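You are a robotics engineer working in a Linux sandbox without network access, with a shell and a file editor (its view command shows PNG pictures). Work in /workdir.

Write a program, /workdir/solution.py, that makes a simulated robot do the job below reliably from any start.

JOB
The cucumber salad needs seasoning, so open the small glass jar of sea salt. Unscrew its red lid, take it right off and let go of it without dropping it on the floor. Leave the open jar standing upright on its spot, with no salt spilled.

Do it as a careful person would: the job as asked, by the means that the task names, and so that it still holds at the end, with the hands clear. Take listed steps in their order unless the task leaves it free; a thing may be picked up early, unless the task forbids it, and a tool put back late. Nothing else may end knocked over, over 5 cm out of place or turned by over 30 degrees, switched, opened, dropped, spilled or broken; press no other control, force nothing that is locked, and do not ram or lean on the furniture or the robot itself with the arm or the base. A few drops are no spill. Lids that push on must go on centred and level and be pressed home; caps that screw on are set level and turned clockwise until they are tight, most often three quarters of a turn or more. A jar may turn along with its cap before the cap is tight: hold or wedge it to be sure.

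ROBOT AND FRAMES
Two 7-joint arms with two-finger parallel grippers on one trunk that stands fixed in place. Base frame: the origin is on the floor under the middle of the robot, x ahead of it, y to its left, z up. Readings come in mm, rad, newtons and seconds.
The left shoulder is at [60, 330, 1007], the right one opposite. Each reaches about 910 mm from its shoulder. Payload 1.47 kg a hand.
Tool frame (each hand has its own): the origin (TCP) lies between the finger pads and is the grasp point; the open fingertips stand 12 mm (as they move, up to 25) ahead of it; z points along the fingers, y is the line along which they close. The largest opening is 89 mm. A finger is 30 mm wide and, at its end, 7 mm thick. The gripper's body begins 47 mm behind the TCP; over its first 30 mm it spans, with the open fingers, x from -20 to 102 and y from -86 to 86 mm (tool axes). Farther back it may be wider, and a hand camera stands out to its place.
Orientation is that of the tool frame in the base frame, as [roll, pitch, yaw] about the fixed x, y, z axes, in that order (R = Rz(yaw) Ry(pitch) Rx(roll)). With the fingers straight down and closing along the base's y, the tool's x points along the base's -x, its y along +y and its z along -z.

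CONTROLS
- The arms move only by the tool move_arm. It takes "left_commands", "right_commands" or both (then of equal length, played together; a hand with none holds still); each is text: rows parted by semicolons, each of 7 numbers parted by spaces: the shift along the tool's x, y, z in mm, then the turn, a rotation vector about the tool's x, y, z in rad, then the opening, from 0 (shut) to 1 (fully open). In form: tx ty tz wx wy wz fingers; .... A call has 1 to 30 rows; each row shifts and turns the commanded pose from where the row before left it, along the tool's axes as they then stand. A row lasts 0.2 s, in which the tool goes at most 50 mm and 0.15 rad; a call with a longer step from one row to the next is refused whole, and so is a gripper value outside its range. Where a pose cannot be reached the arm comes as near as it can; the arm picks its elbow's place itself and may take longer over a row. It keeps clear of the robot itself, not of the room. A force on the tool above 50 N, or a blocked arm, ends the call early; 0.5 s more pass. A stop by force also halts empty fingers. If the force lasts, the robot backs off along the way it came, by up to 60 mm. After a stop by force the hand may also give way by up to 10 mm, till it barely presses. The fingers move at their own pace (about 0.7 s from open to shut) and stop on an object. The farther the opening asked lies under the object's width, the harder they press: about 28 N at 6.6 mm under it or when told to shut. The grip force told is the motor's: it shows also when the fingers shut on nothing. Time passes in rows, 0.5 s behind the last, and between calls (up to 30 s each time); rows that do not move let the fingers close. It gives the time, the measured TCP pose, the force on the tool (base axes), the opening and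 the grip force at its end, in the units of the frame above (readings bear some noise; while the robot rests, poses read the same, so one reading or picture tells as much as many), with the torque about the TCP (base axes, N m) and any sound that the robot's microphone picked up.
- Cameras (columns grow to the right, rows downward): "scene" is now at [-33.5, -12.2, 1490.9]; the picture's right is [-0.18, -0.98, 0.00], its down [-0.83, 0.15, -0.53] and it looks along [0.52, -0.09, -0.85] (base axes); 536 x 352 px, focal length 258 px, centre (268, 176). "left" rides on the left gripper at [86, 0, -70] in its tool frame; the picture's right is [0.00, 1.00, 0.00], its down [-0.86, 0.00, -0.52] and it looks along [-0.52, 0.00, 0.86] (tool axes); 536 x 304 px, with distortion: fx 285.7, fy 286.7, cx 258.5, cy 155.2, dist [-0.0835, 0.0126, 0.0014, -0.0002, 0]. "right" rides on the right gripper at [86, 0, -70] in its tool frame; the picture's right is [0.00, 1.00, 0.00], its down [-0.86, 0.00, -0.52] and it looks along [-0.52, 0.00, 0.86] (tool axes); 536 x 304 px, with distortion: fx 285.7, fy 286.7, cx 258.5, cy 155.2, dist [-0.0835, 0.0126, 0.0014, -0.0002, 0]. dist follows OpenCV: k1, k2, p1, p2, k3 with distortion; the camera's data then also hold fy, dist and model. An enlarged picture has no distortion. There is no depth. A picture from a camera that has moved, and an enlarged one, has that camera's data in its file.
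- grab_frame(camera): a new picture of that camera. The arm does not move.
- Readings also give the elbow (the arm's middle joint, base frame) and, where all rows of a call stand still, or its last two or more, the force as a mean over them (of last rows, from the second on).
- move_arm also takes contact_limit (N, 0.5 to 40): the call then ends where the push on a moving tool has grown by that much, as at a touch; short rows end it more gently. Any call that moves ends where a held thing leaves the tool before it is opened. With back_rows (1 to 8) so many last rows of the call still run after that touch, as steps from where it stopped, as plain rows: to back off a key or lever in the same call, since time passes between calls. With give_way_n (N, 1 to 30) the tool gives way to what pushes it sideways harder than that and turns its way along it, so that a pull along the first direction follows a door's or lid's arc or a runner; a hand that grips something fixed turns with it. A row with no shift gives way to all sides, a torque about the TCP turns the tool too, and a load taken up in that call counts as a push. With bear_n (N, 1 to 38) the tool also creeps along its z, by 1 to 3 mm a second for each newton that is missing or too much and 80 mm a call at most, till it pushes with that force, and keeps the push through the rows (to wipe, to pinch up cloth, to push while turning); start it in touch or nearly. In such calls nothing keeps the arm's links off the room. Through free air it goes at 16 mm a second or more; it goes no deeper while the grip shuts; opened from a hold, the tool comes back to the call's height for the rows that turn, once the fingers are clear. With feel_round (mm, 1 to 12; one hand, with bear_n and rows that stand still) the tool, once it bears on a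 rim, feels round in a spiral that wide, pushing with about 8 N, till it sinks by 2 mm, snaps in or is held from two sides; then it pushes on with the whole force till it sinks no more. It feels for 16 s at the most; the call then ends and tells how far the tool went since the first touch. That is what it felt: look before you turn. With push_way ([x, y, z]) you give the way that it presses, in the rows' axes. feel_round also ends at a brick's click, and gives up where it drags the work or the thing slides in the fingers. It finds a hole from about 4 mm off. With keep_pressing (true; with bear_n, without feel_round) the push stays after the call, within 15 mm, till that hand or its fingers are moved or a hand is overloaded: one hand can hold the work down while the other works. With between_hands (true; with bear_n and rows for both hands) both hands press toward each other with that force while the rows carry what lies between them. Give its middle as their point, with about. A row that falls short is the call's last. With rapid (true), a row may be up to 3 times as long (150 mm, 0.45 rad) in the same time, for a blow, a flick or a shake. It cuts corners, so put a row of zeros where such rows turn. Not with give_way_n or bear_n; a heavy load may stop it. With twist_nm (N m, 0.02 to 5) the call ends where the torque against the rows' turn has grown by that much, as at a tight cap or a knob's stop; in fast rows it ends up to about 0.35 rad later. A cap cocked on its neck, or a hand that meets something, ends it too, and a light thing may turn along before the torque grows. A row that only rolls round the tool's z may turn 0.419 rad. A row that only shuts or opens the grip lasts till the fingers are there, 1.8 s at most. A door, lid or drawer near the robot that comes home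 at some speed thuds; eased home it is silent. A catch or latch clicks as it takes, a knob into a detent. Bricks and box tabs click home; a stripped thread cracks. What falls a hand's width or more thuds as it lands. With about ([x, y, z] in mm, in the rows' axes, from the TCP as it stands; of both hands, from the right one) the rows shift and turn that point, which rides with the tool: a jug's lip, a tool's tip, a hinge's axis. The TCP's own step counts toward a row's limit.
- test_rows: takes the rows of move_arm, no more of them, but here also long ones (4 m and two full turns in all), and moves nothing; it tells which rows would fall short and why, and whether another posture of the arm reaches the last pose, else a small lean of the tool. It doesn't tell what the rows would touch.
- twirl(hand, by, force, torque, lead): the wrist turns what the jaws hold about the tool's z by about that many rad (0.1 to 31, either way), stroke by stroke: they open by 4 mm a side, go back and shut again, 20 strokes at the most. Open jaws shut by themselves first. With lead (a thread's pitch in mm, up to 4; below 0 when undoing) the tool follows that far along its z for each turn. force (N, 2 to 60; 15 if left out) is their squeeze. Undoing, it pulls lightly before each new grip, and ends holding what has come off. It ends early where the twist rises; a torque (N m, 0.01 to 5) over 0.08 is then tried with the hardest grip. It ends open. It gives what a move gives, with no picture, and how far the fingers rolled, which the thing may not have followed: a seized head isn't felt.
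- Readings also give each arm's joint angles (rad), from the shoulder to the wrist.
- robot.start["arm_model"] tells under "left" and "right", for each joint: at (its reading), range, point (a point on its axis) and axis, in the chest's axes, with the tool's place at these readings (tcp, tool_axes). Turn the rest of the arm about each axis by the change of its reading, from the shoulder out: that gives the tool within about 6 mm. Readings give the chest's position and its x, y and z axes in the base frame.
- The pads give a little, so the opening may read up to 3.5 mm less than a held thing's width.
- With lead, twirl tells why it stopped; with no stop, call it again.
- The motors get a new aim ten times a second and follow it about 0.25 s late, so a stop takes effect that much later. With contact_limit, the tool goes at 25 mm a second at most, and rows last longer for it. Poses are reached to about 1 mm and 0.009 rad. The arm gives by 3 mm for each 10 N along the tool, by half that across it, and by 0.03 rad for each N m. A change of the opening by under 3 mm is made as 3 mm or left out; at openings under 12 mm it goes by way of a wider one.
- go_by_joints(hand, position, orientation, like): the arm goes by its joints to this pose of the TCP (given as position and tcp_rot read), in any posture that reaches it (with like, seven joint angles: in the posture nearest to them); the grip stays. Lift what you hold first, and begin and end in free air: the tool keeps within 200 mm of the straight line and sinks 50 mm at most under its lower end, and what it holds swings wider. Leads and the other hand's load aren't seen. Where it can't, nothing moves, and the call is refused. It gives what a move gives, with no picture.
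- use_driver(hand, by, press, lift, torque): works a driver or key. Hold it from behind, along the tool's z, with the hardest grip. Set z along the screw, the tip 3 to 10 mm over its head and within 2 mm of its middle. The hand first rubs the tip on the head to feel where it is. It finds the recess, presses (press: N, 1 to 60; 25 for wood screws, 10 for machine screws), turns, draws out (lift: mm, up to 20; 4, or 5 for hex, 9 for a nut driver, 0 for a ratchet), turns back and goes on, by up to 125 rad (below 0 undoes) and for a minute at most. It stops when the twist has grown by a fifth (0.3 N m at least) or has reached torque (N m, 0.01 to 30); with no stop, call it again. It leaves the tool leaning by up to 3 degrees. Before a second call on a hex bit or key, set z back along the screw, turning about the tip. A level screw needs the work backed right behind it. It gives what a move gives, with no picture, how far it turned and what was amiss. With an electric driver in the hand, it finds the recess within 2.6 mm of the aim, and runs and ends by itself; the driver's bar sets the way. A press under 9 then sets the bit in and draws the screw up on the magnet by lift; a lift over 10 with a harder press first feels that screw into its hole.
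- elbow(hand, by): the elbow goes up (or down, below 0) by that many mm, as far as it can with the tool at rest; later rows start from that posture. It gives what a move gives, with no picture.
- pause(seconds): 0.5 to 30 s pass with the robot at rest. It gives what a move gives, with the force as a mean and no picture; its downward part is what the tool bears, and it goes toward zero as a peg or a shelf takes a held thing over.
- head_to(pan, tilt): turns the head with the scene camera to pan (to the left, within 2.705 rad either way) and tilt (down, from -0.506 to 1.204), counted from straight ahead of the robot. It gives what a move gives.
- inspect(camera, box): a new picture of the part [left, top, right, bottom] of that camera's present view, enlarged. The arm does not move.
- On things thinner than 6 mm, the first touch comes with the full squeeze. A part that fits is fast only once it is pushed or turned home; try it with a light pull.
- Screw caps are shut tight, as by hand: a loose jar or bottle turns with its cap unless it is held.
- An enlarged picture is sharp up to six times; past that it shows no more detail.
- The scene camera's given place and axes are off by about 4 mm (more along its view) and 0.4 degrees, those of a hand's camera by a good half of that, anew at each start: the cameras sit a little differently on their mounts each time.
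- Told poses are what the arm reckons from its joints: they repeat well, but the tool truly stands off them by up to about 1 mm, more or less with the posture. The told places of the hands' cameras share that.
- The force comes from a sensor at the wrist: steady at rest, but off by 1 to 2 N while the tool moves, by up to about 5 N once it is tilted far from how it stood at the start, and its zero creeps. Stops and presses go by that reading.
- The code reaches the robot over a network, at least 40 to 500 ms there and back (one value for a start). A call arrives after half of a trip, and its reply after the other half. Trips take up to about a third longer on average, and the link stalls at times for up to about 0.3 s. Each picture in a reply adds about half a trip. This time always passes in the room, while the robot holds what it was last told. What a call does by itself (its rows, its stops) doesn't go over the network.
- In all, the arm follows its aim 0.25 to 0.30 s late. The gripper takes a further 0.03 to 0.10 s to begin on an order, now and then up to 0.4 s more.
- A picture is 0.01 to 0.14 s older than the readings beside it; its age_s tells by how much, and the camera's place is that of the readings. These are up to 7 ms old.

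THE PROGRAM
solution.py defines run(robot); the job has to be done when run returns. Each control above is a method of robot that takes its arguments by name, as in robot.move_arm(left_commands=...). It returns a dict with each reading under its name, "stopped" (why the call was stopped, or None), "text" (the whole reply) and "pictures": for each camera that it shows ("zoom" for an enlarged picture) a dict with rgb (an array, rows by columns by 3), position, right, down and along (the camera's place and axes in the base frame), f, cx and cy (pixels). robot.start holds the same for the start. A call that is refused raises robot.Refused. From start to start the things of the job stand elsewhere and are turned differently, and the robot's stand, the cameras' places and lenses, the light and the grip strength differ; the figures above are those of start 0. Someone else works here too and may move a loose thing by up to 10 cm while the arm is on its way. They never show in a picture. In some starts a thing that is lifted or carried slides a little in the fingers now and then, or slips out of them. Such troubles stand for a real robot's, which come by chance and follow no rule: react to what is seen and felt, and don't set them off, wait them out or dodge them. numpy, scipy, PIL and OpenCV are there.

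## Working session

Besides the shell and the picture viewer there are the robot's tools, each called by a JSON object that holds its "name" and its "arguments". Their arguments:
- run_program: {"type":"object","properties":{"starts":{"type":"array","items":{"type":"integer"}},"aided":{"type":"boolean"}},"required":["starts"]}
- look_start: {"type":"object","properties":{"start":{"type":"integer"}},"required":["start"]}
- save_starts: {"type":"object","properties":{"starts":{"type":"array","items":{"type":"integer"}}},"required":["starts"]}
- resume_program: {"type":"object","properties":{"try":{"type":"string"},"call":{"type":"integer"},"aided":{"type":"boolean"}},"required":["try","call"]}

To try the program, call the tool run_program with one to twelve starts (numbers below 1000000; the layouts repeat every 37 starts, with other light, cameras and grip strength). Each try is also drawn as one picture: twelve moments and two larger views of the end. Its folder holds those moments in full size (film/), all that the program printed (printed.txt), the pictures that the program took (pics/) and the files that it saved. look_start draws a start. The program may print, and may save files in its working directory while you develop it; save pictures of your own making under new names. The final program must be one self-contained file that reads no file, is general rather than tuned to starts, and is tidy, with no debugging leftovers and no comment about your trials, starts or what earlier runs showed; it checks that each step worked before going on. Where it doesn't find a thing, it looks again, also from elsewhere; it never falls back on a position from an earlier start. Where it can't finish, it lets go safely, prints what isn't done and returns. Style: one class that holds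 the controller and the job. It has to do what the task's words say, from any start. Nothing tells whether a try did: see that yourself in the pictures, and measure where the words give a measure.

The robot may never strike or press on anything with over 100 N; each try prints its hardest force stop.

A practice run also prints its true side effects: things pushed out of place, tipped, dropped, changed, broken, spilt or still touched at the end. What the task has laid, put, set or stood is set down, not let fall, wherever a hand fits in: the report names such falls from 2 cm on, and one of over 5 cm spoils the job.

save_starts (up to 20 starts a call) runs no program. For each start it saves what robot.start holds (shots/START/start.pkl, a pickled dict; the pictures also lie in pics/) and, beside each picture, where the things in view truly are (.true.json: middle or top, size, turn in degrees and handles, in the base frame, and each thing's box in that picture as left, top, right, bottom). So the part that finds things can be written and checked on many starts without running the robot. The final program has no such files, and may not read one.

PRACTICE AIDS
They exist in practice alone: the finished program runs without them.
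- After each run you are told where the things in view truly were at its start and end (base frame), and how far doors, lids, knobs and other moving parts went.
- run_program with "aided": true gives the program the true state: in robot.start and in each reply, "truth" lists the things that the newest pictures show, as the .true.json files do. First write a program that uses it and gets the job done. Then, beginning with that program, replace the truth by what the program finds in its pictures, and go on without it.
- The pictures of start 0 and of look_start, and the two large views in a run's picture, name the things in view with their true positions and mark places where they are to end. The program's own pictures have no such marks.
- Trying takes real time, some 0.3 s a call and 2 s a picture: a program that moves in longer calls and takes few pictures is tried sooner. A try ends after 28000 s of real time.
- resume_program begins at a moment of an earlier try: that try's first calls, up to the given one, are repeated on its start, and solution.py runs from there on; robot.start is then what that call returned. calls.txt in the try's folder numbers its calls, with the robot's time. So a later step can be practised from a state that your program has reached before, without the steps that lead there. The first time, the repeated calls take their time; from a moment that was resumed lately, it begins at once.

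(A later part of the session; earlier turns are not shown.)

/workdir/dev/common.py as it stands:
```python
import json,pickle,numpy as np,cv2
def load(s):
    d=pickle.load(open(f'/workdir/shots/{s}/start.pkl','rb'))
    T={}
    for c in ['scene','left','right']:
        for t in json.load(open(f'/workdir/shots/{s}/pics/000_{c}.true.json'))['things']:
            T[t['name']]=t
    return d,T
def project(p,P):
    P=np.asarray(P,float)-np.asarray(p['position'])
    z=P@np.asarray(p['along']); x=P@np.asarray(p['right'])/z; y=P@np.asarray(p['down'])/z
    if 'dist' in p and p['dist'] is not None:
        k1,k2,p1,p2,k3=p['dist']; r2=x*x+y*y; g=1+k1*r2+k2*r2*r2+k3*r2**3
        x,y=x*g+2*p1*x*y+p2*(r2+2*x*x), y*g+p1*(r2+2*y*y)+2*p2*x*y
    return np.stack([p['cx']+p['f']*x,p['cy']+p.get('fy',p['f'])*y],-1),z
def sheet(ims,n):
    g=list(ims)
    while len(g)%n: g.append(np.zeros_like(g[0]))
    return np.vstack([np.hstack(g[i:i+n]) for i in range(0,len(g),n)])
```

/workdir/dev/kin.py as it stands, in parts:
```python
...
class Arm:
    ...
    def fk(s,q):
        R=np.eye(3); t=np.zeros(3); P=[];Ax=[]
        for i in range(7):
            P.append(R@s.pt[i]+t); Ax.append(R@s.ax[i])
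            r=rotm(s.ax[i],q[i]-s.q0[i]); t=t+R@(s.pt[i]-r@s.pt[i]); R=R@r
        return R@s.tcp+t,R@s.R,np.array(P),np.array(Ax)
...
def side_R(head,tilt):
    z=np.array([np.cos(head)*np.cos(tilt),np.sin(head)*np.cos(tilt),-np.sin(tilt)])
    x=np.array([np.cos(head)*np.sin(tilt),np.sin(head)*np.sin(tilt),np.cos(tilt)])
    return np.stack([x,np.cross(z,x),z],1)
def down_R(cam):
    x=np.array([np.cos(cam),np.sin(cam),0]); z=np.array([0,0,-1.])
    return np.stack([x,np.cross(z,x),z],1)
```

View /workdir/dev/m.png

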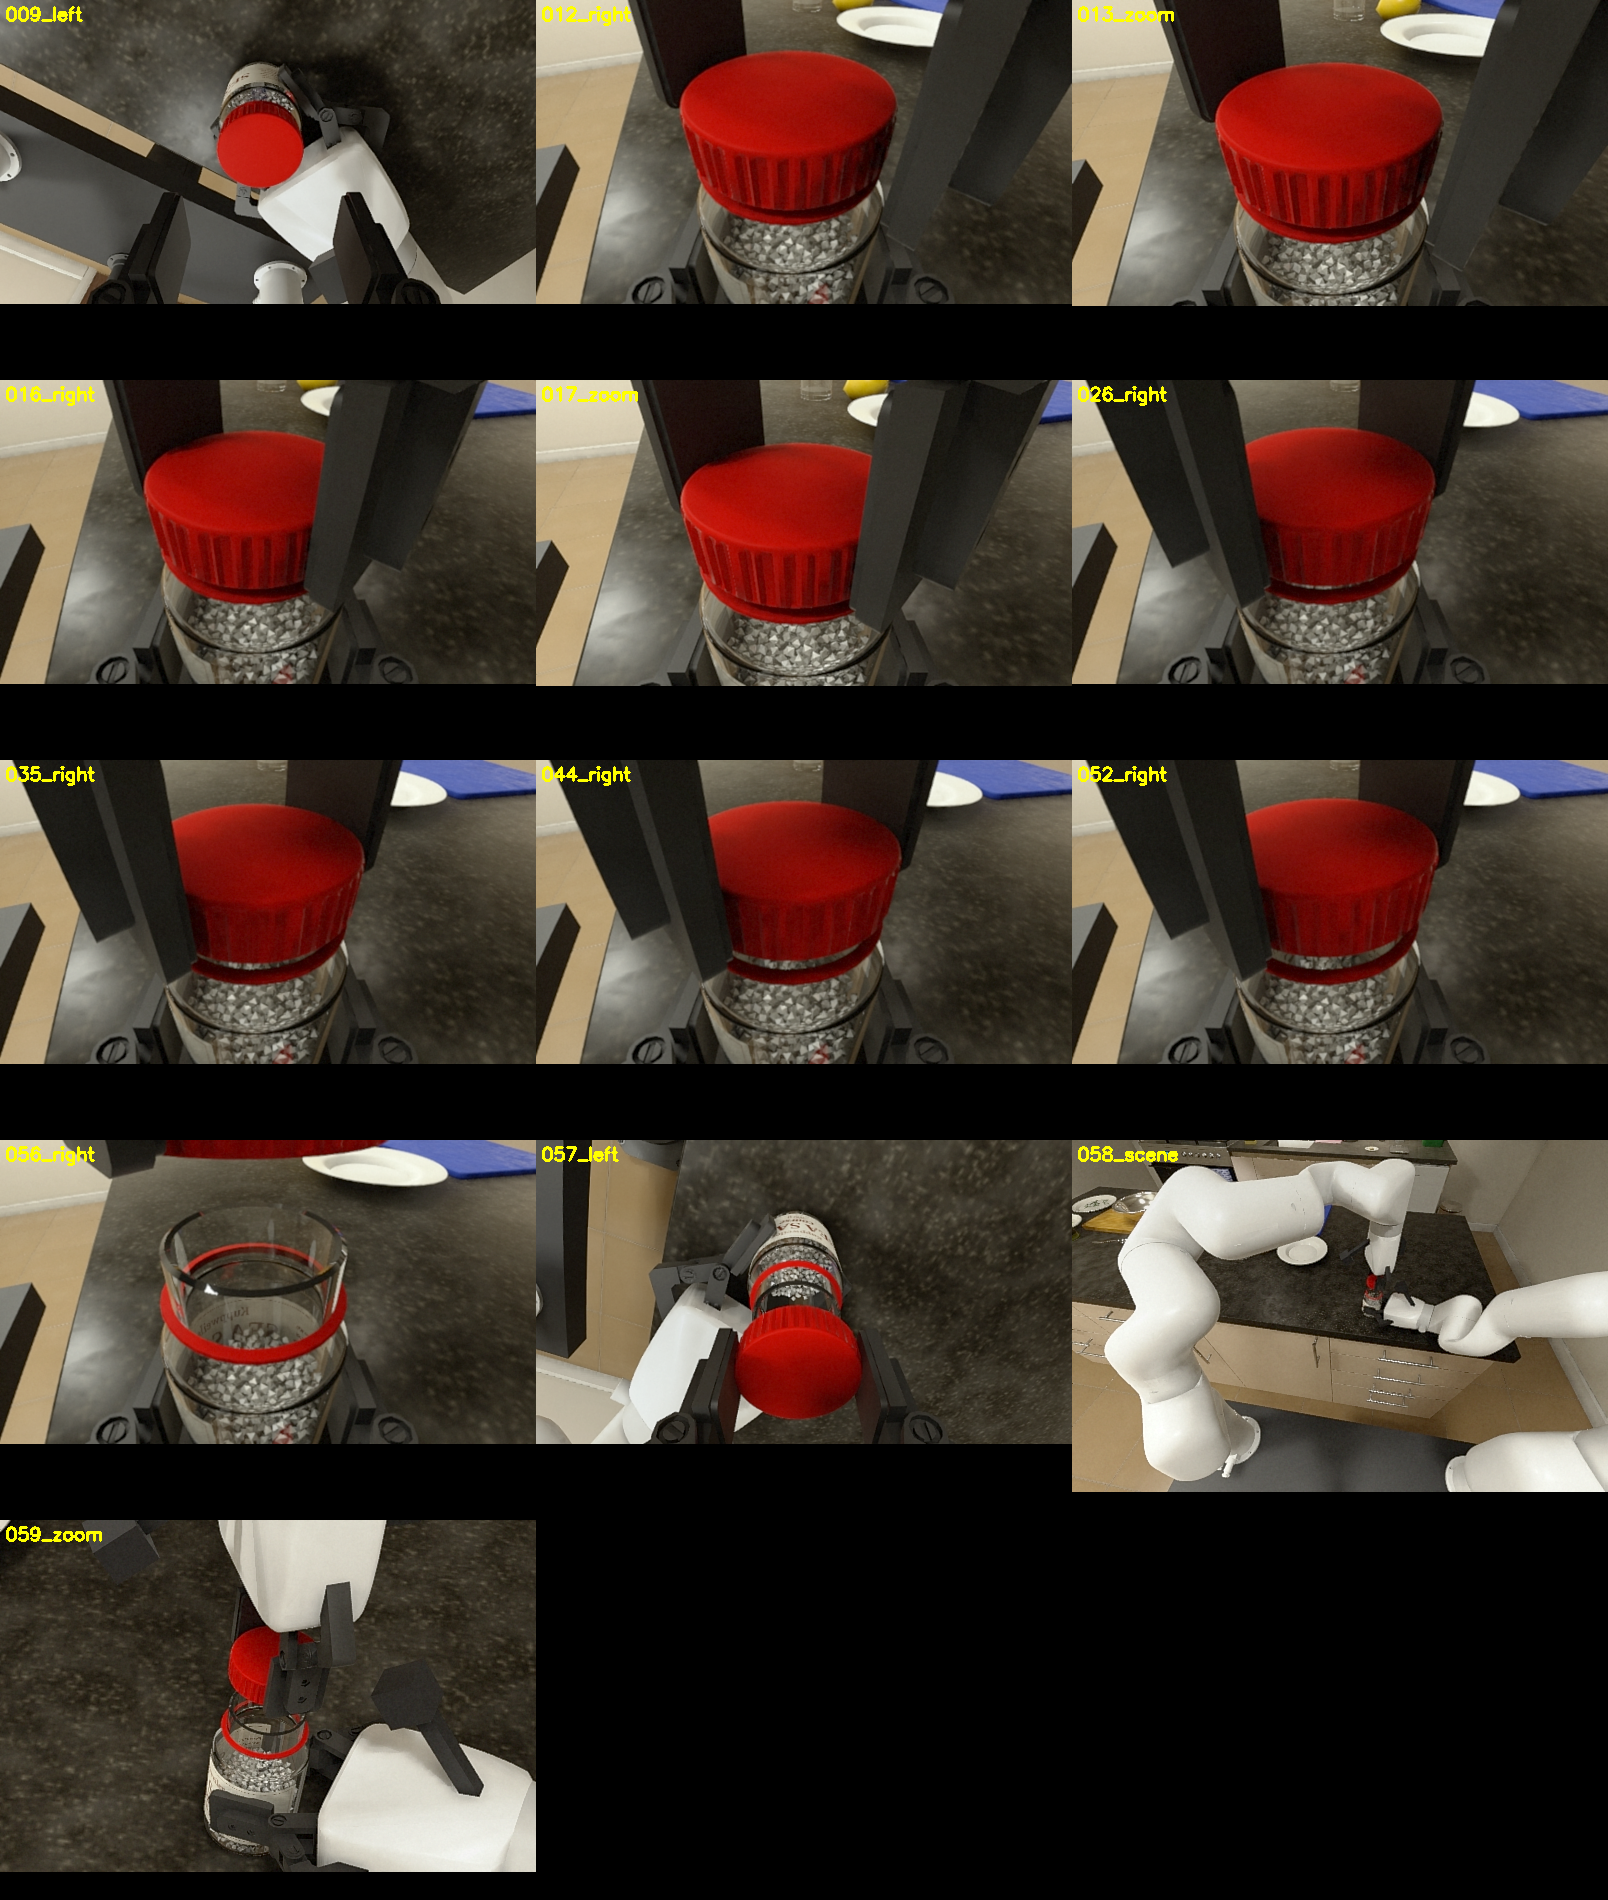

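```bash
cd /workdir/dev; python3 - <<'E'
from common import *; from kin import *
np.set_printoptions(precision=2,suppress=True,linewidth=220)
d,T=load(5); a=Arm(d,'right')
def ik(p,R,q):
    q=np.array(q,float)
    for _ in range(60):
        t,Rt,P,Ax=a.fk(q)
        e=np.r_[(p-t)/300,Rot.from_matrix(R@Rt.T).as_rotvec()]
        if np.linalg.norm(e)<1e-3: return q,P
        J=np.vstack([np.cross(Ax,t-P).T/300,Ax.T]); J[:,2]=0
        dq=J.T@np.linalg.solve(J@J.T+1e-3*np.eye(6),e)
        q=q+dq*min(1,0.3/np.abs(dq).max())
    return None,None
for back,up in [(6,0),(116,0),(150,200)]:
  print('back',back,'up',up,' cell: J4/J5/J6/J7/wristz')
  for dist in [380,420,460,500,600,700,780,820,860,880,900]:
    row=[]
    for dl in [10,20,30,40,50,60]:
        h=np.radians(dl); u=np.array([np.cos(h),np.sin(h),0]); p=np.array([60+dist,-330,975+up])-back*u
        w=p-247*u
        q,P=ik(p,side_R(h,np.radians(9)),[np.arctan2(w[1]+330,w[0]-60),0.3,0,2,1.8,1,-2.4])
        row.append('%28s'%('-' if q is None else '%.2f/%.2f/%.2f/%.2f/%d'%(q[3],q[4],q[5],q[6],P[4,2])))
    print(dist,' '.join(row))
for z in (943,1034,1085,1180):
  for dist in (250,300,400,500,560,600,620,640,660):
    q,P=ik(np.array([60+dist,-330,z]),down_R(2.),[0,0.2,0,1.5,0,1.5,-2.]); print(z,dist,q)
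print(a.fk([-0.8,-0.35,0,1.55,0,1.94,-2.4])[:2])
E
```

```text
back 6 up 0  cell: J4/J5/J6/J7/wristz
380    3.07/2.65/0.62/-2.78/1083    3.07/2.23/0.84/-2.54/1075    3.00/1.91/1.10/-2.47/1072    2.89/1.67/1.29/-2.48/1072    2.75/1.49/1.43/-2.50/1073    2.60/1.34/1.55/-2.52/1074
420    2.94/2.71/0.71/-2.85/1085    2.93/2.32/0.87/-2.64/1079    2.87/2.00/1.06/-2.54/1075    2.77/1.76/1.24/-2.51/1074    2.64/1.56/1.38/-2.50/1073    2.50/1.40/1.50/-2.50/1073
460    2.81/2.74/0.75/-2.88/1086    2.80/2.37/0.88/-2.69/1081    2.74/2.07/1.04/-2.58/1076    2.65/1.82/1.20/-2.52/1074    2.53/1.62/1.34/-2.49/1073    2.39/1.45/1.47/-2.47/1072
500    2.68/2.76/0.77/-2.90/1086    2.66/2.41/0.87/-2.71/1081    2.61/2.11/1.02/-2.59/1077    2.53/1.87/1.16/-2.52/1074    2.41/1.66/1.30/-2.47/1072    2.26/1.49/1.43/-2.44/1070
600    2.33/2.78/0.73/-2.90/1086    2.32/2.45/0.82/-2.71/1081    2.27/2.16/0.94/-2.57/1076    2.19/1.92/1.08/-2.47/1072    2.07/1.72/1.23/-2.39/1068    1.92/1.55/1.37/-2.34/1065
700    1.93/2.76/0.62/-2.86/1085    1.93/2.42/0.71/-2.63/1079    1.89/2.14/0.85/-2.47/1072    1.80/1.91/1.00/-2.35/1066    1.67/1.71/1.16/-2.26/1061    1.48/1.56/1.32/-2.18/1056
780    1.55/2.70/0.48/-2.78/1083    1.55/2.35/0.60/-2.51/1074    1.51/2.07/0.76/-2.33/1065    1.42/1.85/0.93/-2.20/1057    1.24/1.67/1.10/-2.09/1050    0.96/1.52/1.29/-1.97/1042
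820    1.31/2.63/0.39/-2.70/1081    1.33/2.27/0.54/-2.41/1069    1.29/2.00/0.71/-2.23/1059    1.17/1.79/0.89/-2.09/1050    0.94/1.61/1.08/-1.96/1041                            -
860    1.00/2.49/0.28/-2.54/1075    1.05/2.13/0.46/-2.25/1060    1.00/1.89/0.66/-2.07/1049    0.81/1.68/0.85/-1.91/1038                            -                            -
880    0.80/2.33/0.22/-2.37/1067    0.87/2.02/0.42/-2.13/1053    0.80/1.79/0.63/-1.95/1041                            -                            -                            -
900    0.50/1.96/0.14/-1.98/1043    0.61/1.82/0.38/-1.90/1038                            -                            -                            -                            -
back 116 up 0  cell: J4/J5/J6/J7/wristz
380                            -    3.43/1.42/1.51/-1.86/1034    3.10/1.35/1.56/-2.39/1068    2.87/1.25/1.62/-2.51/1074    2.67/1.15/1.68/-2.56/1076    2.46/1.07/1.74/-2.56/1076
420    3.36/2.16/0.22/-2.20/1057    3.26/1.72/1.10/-2.19/1057    3.03/1.53/1.40/-2.42/1069    2.81/1.38/1.52/-2.50/1073    2.60/1.25/1.61/-2.53/1075    2.39/1.15/1.70/-2.53/1075
460    3.17/2.44/0.58/-2.58/1077    3.11/1.95/1.01/-2.41/1069    2.94/1.67/1.29/-2.47/1072    2.74/1.48/1.44/-2.50/1073    2.52/1.34/1.55/-2.51/1074    2.31/1.22/1.65/-2.49/1073
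500    3.03/2.55/0.70/-2.73/1082    2.98/2.09/0.98/-2.53/1075    2.83/1.79/1.22/-2.50/1073    2.64/1.57/1.37/-2.50/1073    2.43/1.41/1.50/-2.49/1073    2.21/1.28/1.61/-2.46/1071
600    2.71/2.67/0.78/-2.85/1085    2.65/2.28/0.93/-2.65/1079    2.54/1.96/1.10/-2.54/1075    2.37/1.72/1.25/-2.47/1072    2.16/1.53/1.40/-2.41/1069    1.92/1.38/1.54/-2.35/1066
700    2.36/2.72/0.74/-2.87/1085    2.31/2.34/0.86/-2.65/1079    2.21/2.03/1.01/-2.51/1073    2.04/1.79/1.16/-2.40/1068    1.82/1.59/1.32/-2.30/1063    1.54/1.44/1.48/-2.21/1058
780    2.05/2.71/0.66/-2.84/1085    2.01/2.34/0.78/-2.60/1077    1.91/2.04/0.93/-2.43/1070    1.73/1.79/1.09/-2.30/1063    1.48/1.60/1.26/-2.18/1056    1.10/1.46/1.45/-2.04/1047
820    1.88/2.70/0.61/-2.81/1084    1.84/2.32/0.73/-2.56/1076    1.74/2.02/0.88/-2.38/1067    1.55/1.78/1.05/-2.23/1059    1.26/1.59/1.23/-2.09/1050    0.72/1.45/1.44/-1.88/1036
860    1.69/2.67/0.55/-2.77/1083    1.66/2.29/0.68/-2.50/1073    1.55/1.99/0.84/-2.30/1063    1.34/1.75/1.02/-2.15/1054    0.98/1.56/1.21/-1.97/1042                            -
880    1.59/2.65/0.51/-2.75/1082    1.56/2.27/0.65/-2.46/1071    1.45/1.97/0.82/-2.26/1061    1.22/1.73/1.00/-2.09/1051    0.77/1.53/1.20/-1.88/1036                            -
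900    1.48/2.63/0.47/-2.71/1081    1.45/2.24/0.62/-2.42/1069    1.33/1.94/0.79/-2.21/1058    1.08/1.70/0.98/-2.03/1046                            -                            -
back 150 up 200  cell: J4/J5/J6/J7/wristz
380    3.04/2.11/3.08/-1.02/1174    2.87/1.41/2.16/-1.62/1217    2.73/1.32/2.02/-1.82/1232    2.56/1.25/2.01/-1.97/1242    2.38/1.19/2.04/-2.06/1248    2.18/1.14/2.09/-2.11/1252
420    3.05/1.02/0.72/-0.99/1172    2.88/1.41/1.56/-1.55/1211    2.73/1.38/1.74/-1.79/1229    2.54/1.31/1.83/-1.94/1240    2.34/1.25/1.91/-2.03/1246    2.13/1.20/2.00/-2.08/1249
460    3.02/1.00/0.33/-1.02/1174    2.85/1.43/1.12/-1.57/1213    2.69/1.43/1.49/-1.79/1229    2.50/1.37/1.67/-1.93/1239    2.29/1.30/1.80/-2.01/1245    2.06/1.24/1.91/-2.05/1247
500    2.89/1.34/0.13/-1.36/1197    2.78/1.50/0.88/-1.65/1219    2.63/1.48/1.30/-1.82/1232    2.44/1.41/1.54/-1.93/1239    2.22/1.34/1.70/-1.99/1244    1.98/1.28/1.84/-2.02/1246
600    2.52/2.08/0.22/-2.12/1252    2.53/1.74/0.66/-1.90/1238    2.41/1.61/1.03/-1.92/1238    2.23/1.51/1.31/-1.95/1241    1.99/1.42/1.52/-1.96/1242    1.72/1.35/1.70/-1.95/1241
700    2.21/2.25/0.27/-2.30/1263    2.22/1.88/0.59/-2.03/1247    2.12/1.69/0.90/-1.96/1241    1.94/1.56/1.17/-1.93/1239    1.68/1.46/1.40/-1.89/1237    1.33/1.40/1.61/-1.83/1232
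780    1.94/2.26/0.26/-2.31/1264    1.95/1.90/0.55/-2.04/1247    1.85/1.70/0.84/-1.93/1240    1.64/1.56/1.10/-1.87/1235    1.34/1.47/1.33/-1.80/1230    0.80/1.41/1.57/-1.64/1218
820    1.79/2.23/0.25/-2.27/1262    1.80/1.88/0.53/-2.01/1245    1.69/1.69/0.81/-1.90/1237    1.47/1.55/1.07/-1.82/1232    1.10/1.45/1.31/-1.72/1224                            -
860    1.63/2.16/0.22/-2.20/1257    1.64/1.84/0.50/-1.96/1241    1.51/1.65/0.78/-1.85/1233    1.26/1.52/1.04/-1.75/1226    0.75/1.42/1.30/-1.58/1214                            -
880    1.54/2.11/0.21/-2.15/1254    1.55/1.81/0.49/-1.92/1239    1.41/1.63/0.77/-1.81/1231    1.14/1.50/1.03/-1.70/1223                            -                            -
900    1.45/2.05/0.20/-2.09/1250    1.45/1.77/0.48/-1.88/1236    1.31/1.60/0.76/-1.77/1228    0.99/1.47/1.03/-1.64/1219                            -                            -
943 250 [ 0.   -0.79  0.    2.76 -0.    1.18 -2.  ]
943 300 [ 0.   -0.57  0.    2.63 -0.    1.08 -2.  ]
943 400 [ 0.   -0.2   0.    2.33 -0.    1.02 -2.  ]
943 500 [ 0.    0.12  0.    1.96 -0.    1.05 -2.  ]
943 560 [ 0.    0.32  0.    1.7  -0.    1.12 -2.  ]
943 600 [ 0.    0.46  0.    1.49 -0.    1.19 -2.  ]
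943 620 [ 0.    0.54  0.    1.37 -0.    1.23 -2.  ]
943 640 [ 0.    0.62  0.    1.24 -0.    1.28 -2.  ]
943 660 [ 0.    0.72  0.    1.08 -0.    1.34 -2.  ]
1034 250 [ 0.   -0.81  0.    2.51 -0.    1.44 -2.  ]
1034 300 [ 0.   -0.62  0.    2.4  -0.    1.36 -2.  ]
1034 400 [ 0.   -0.27  0.    2.12 -0.    1.28 -2.  ]
1034 500 [ 0.    0.07  0.    1.76 -0.    1.31 -2.  ]
1034 560 [ 0.    0.29  0.    1.49 -0.    1.37 -2.  ]
1034 600 [ 0.    0.45  0.    1.25 -0.    1.44 -2.  ]
1034 620 [ 0.    0.54  0.    1.11 -0.    1.49 -2.  ]
1034 640 [ 0.    0.66  0.    0.93 -0.    1.56 -2.  ]
1034 660 [ 0.    0.84  0.    0.62 -0.    1.69 -2.  ]
1085 250 [ 0.   -0.78  0.    2.34 -0.    1.58 -2.  ]
1085 300 [ 0.   -0.6   0.    2.24 -0.    1.5  -2.  ]
1085 400 [ 0.   -0.27  0.    1.98 -0.    1.43 -2.  ]
1085 500 [ 0.    0.08  0.    1.61 -0.    1.45 -2.  ]
1085 560 [ 0.    0.31  0.    1.31 -0.    1.52 -2.  ]
1085 600 [ 0.    0.49  0.    1.04 -0.    1.61 -2.  ]
1085 620 [ 0.    0.62  0.    0.84 -0.    1.69 -2.  ]
1085 640 None
1085 660 None
1180 250 [ 0.   -0.67  0.    2.   -0.    1.81 -2.  ]
1180 300 [ 0.   -0.51  0.    1.9  -0.    1.75 -2.  ]
1180 400 [ 0.   -0.19  0.    1.63 -0.    1.7  -2.  ]
1180 500 [ 0.    0.17  0.    1.21 -0.    1.76 -2.  ]
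1180 560 [ 0.    0.51  0.    0.72 -0.    1.92 -2.  ]
1180 600 None
1180 620 None
1180 640 None
1180 660 None
(array([ 280.35, -557.02, 1249.89]), array([[-0.03,  1.  ,  0.  ],
       [ 1.  ,  0.03, -0.  ],
       [-0.  ,  0.  , -1.  ]]))
```

```bash
cd /workdir/dev; cat > vis.py <<'E'
import numpy as np, cv2, json
from scipy.optimize import least_squares
def loadpic(path):
    p=json.load(open(path[:-4]+'.json')); p={k:(np.array(v) if isinstance(v,list) else v) for k,v in p.items()}
    p['rgb']=cv2.imread(path)[:,:,::-1].copy(); return p
def red(rgb):
    r,g,b=rgb.astype(float).transpose(2,0,1); o=np.maximum(g,b)
    return ((r-o>35)&(o<0.5*r)).astype('u1')
def norm(p,px):
    K=np.array([[p['f'],0,p['cx']],[0,p.get('fy',p['f']),p['cy']],[0,0,1.]])
    return cv2.undistortPoints(np.asarray(px,float).reshape(-1,1,2),K,np.asarray(p.get('dist',np.zeros(5)),float)).reshape(-1,2)
E
python3 - <<'E'
from vis import *
from scipy.optimize import least_squares
np.set_printoptions(precision=2,suppress=True,linewidth=220)
R='/workdir/runs/'
ang=np.linspace(0,2*np.pi,48,endpoint=False); N=np.c_[np.cos(ang),np.sin(ang)]
a2=np.linspace(0,2*np.pi,120,endpoint=False); C=np.c_[np.cos(a2),np.sin(a2),0*a2]
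obs=[]
for f in ['003_start5/pics/002_zoom','003_start5/pics/016_zoom','003_start5/pics/018_zoom','004_start5/pics/009_left','004_start5/pics/012_right','004_start5/pics/013_zoom','004_start5/pics/056_right']:
    p=loadpic(R+f+'.png'); m=red(p['rgb']); n,lab,st,_=cv2.connectedComponentsWithStats(cv2.dilate(m,np.ones((5,5))))
    k=1+np.argmax(st[1:,4]*(st[1:,1]>0)); ys,xs=np.nonzero((lab==k)&(m>0))
    h=(norm(p,np.c_[xs,ys]+.5)@N.T).max(0)+0.35/p['f']; obs.append((p,h,f))
def model(p,c,circ):
    P=np.vstack([C*r+[0,0,z] for r,z in circ])+c-p['position']; z=P@p['along']
    return (np.c_[P@p['right']/z,P@p['down']/z]@N.T).max(0)*1.,z.mean()
def res(v,pr=False):
    out=[]
    for i,(p,h,f) in enumerate(obs):
        ring=[(v[3],v[4]),(v[3],v[5])]
        circ=ring if '056' in f else [(v[0],0),(25.5,v[1]),(25.5,v[2])]+ring
        m,z=model(p,v[6+3*i:9+3*i],circ); out.append((h-m)*z)
        if pr: print(f,v[6+3*i:9+3*i],'rms %.2f'%out[-1].std(),np.abs(out[-1]).max())
    out.append((v[-3:]-v[-9:-6])*3)
    return np.concatenate(out)
s=least_squares(res,np.r_[24,-1.5,-15,24,-19,-21,np.tile([472,-12,1026.],len(obs))],loss='soft_l1',f_scale=.3)
print(s.x[:6]); res(s.x,True)
E
```

```text
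[ 25.92   1.08 -15.22  25.73 -18.97 -18.97]
003_start5/pics/002_zoom [ 477.04  -10.21 1032.57] rms 0.13 0.581400054008266
003_start5/pics/016_zoom [ 472.89  -10.17 1025.87] rms 0.13 0.40931480093551986
003_start5/pics/018_zoom [ 472.7   -10.12 1026.4 ] rms 0.18 0.44651124081033794
004_start5/pics/009_left [ 471.32  -13.07 1025.45] rms 0.24 0.6051733253103213
004_start5/pics/012_right [ 469.74  -10.25 1026.36] rms 0.69 3.124925250157153
004_start5/pics/013_zoom [ 469.73  -10.07 1026.24] rms 0.74 3.235359094196491
004_start5/pics/056_right [ 470.03  -11.02 1026.42] rms 2.43 10.667017382852114
```

```bash
cd /workdir/dev; python3 - <<'E'
from vis import *
np.set_printoptions(precision=2,suppress=True,linewidth=220)
R='/workdir/runs/'
a2=np.linspace(0,2*np.pi,120,endpoint=False); C=np.c_[np.cos(a2),np.sin(a2),0*a2]
ang=np.linspace(0,2*np.pi,48,endpoint=False); N=np.c_[np.cos(ang),np.sin(ang)]
def model(p,c,circ):
    P=np.vstack([C*r+[0,0,z] for r,z in circ])+c-p['position']; z=P@p['along']
    return (np.c_[P@p['right']/z,P@p['down']/z]@N.T).max(0)*1.,z.mean()
p=loadpic(R+'004_start5/pics/056_right.png'); m=red(p['rgb']); m[:40]=0; m[240:]=0
ys,xs=np.nonzero(m); h=(norm(p,np.c_[xs,ys]+.5)@N.T).max(0)
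def res(v):
    mm,z=model(p,np.array([469.7,-10.2,1026.3]),[(v[0],v[1]),(v[0],v[2])]); return (h-mm)*z
s=least_squares(res,[24,-19,-21],loss='cauchy',f_scale=.2); print(s.x,res(s.x))
ims=[]
for f in ['004_start5/pics/056_right','004_start5/pics/013_zoom','003_start5/pics/009_zoom','004_start5/pics/057_left']:
    p=loadpic(R+f+'.png'); im=p['rgb'][:304,:,::-1].copy(); m=red(p['rgb'])[:304]
    c,_=cv2.findContours(m,cv2.RETR_LIST,cv2.CHAIN_APPROX_NONE); cv2.drawContours(im,c,-1,(0,255,0),1)
    ims.append(cv2.resize(im,None,fx=1.5,fy=1.5))
cv2.imwrite('m.png',np.vstack([np.hstack(ims[:2]),np.hstack(ims[2:])]))
E
```

```text
[ 25.5  -18.1  -19.63] [ 1.14  1.41  1.46  1.26  1.09  1.14  0.9   0.73  0.65  0.56  0.41  0.15 -0.05 -0.06 -0.06  0.01 -0.07 -0.27 -0.38 -0.35 -0.18  0.05  0.09 -0.04 -0.06 -0.05  0.01  0.05 -0.02 -0.17 -0.6  -0.85 -0.44 -0.24 -0.02  0.12
  0.14  0.19  0.16  0.03 -0.13 -0.54  0.    0.65  1.03  1.21  1.24  1.29]
```

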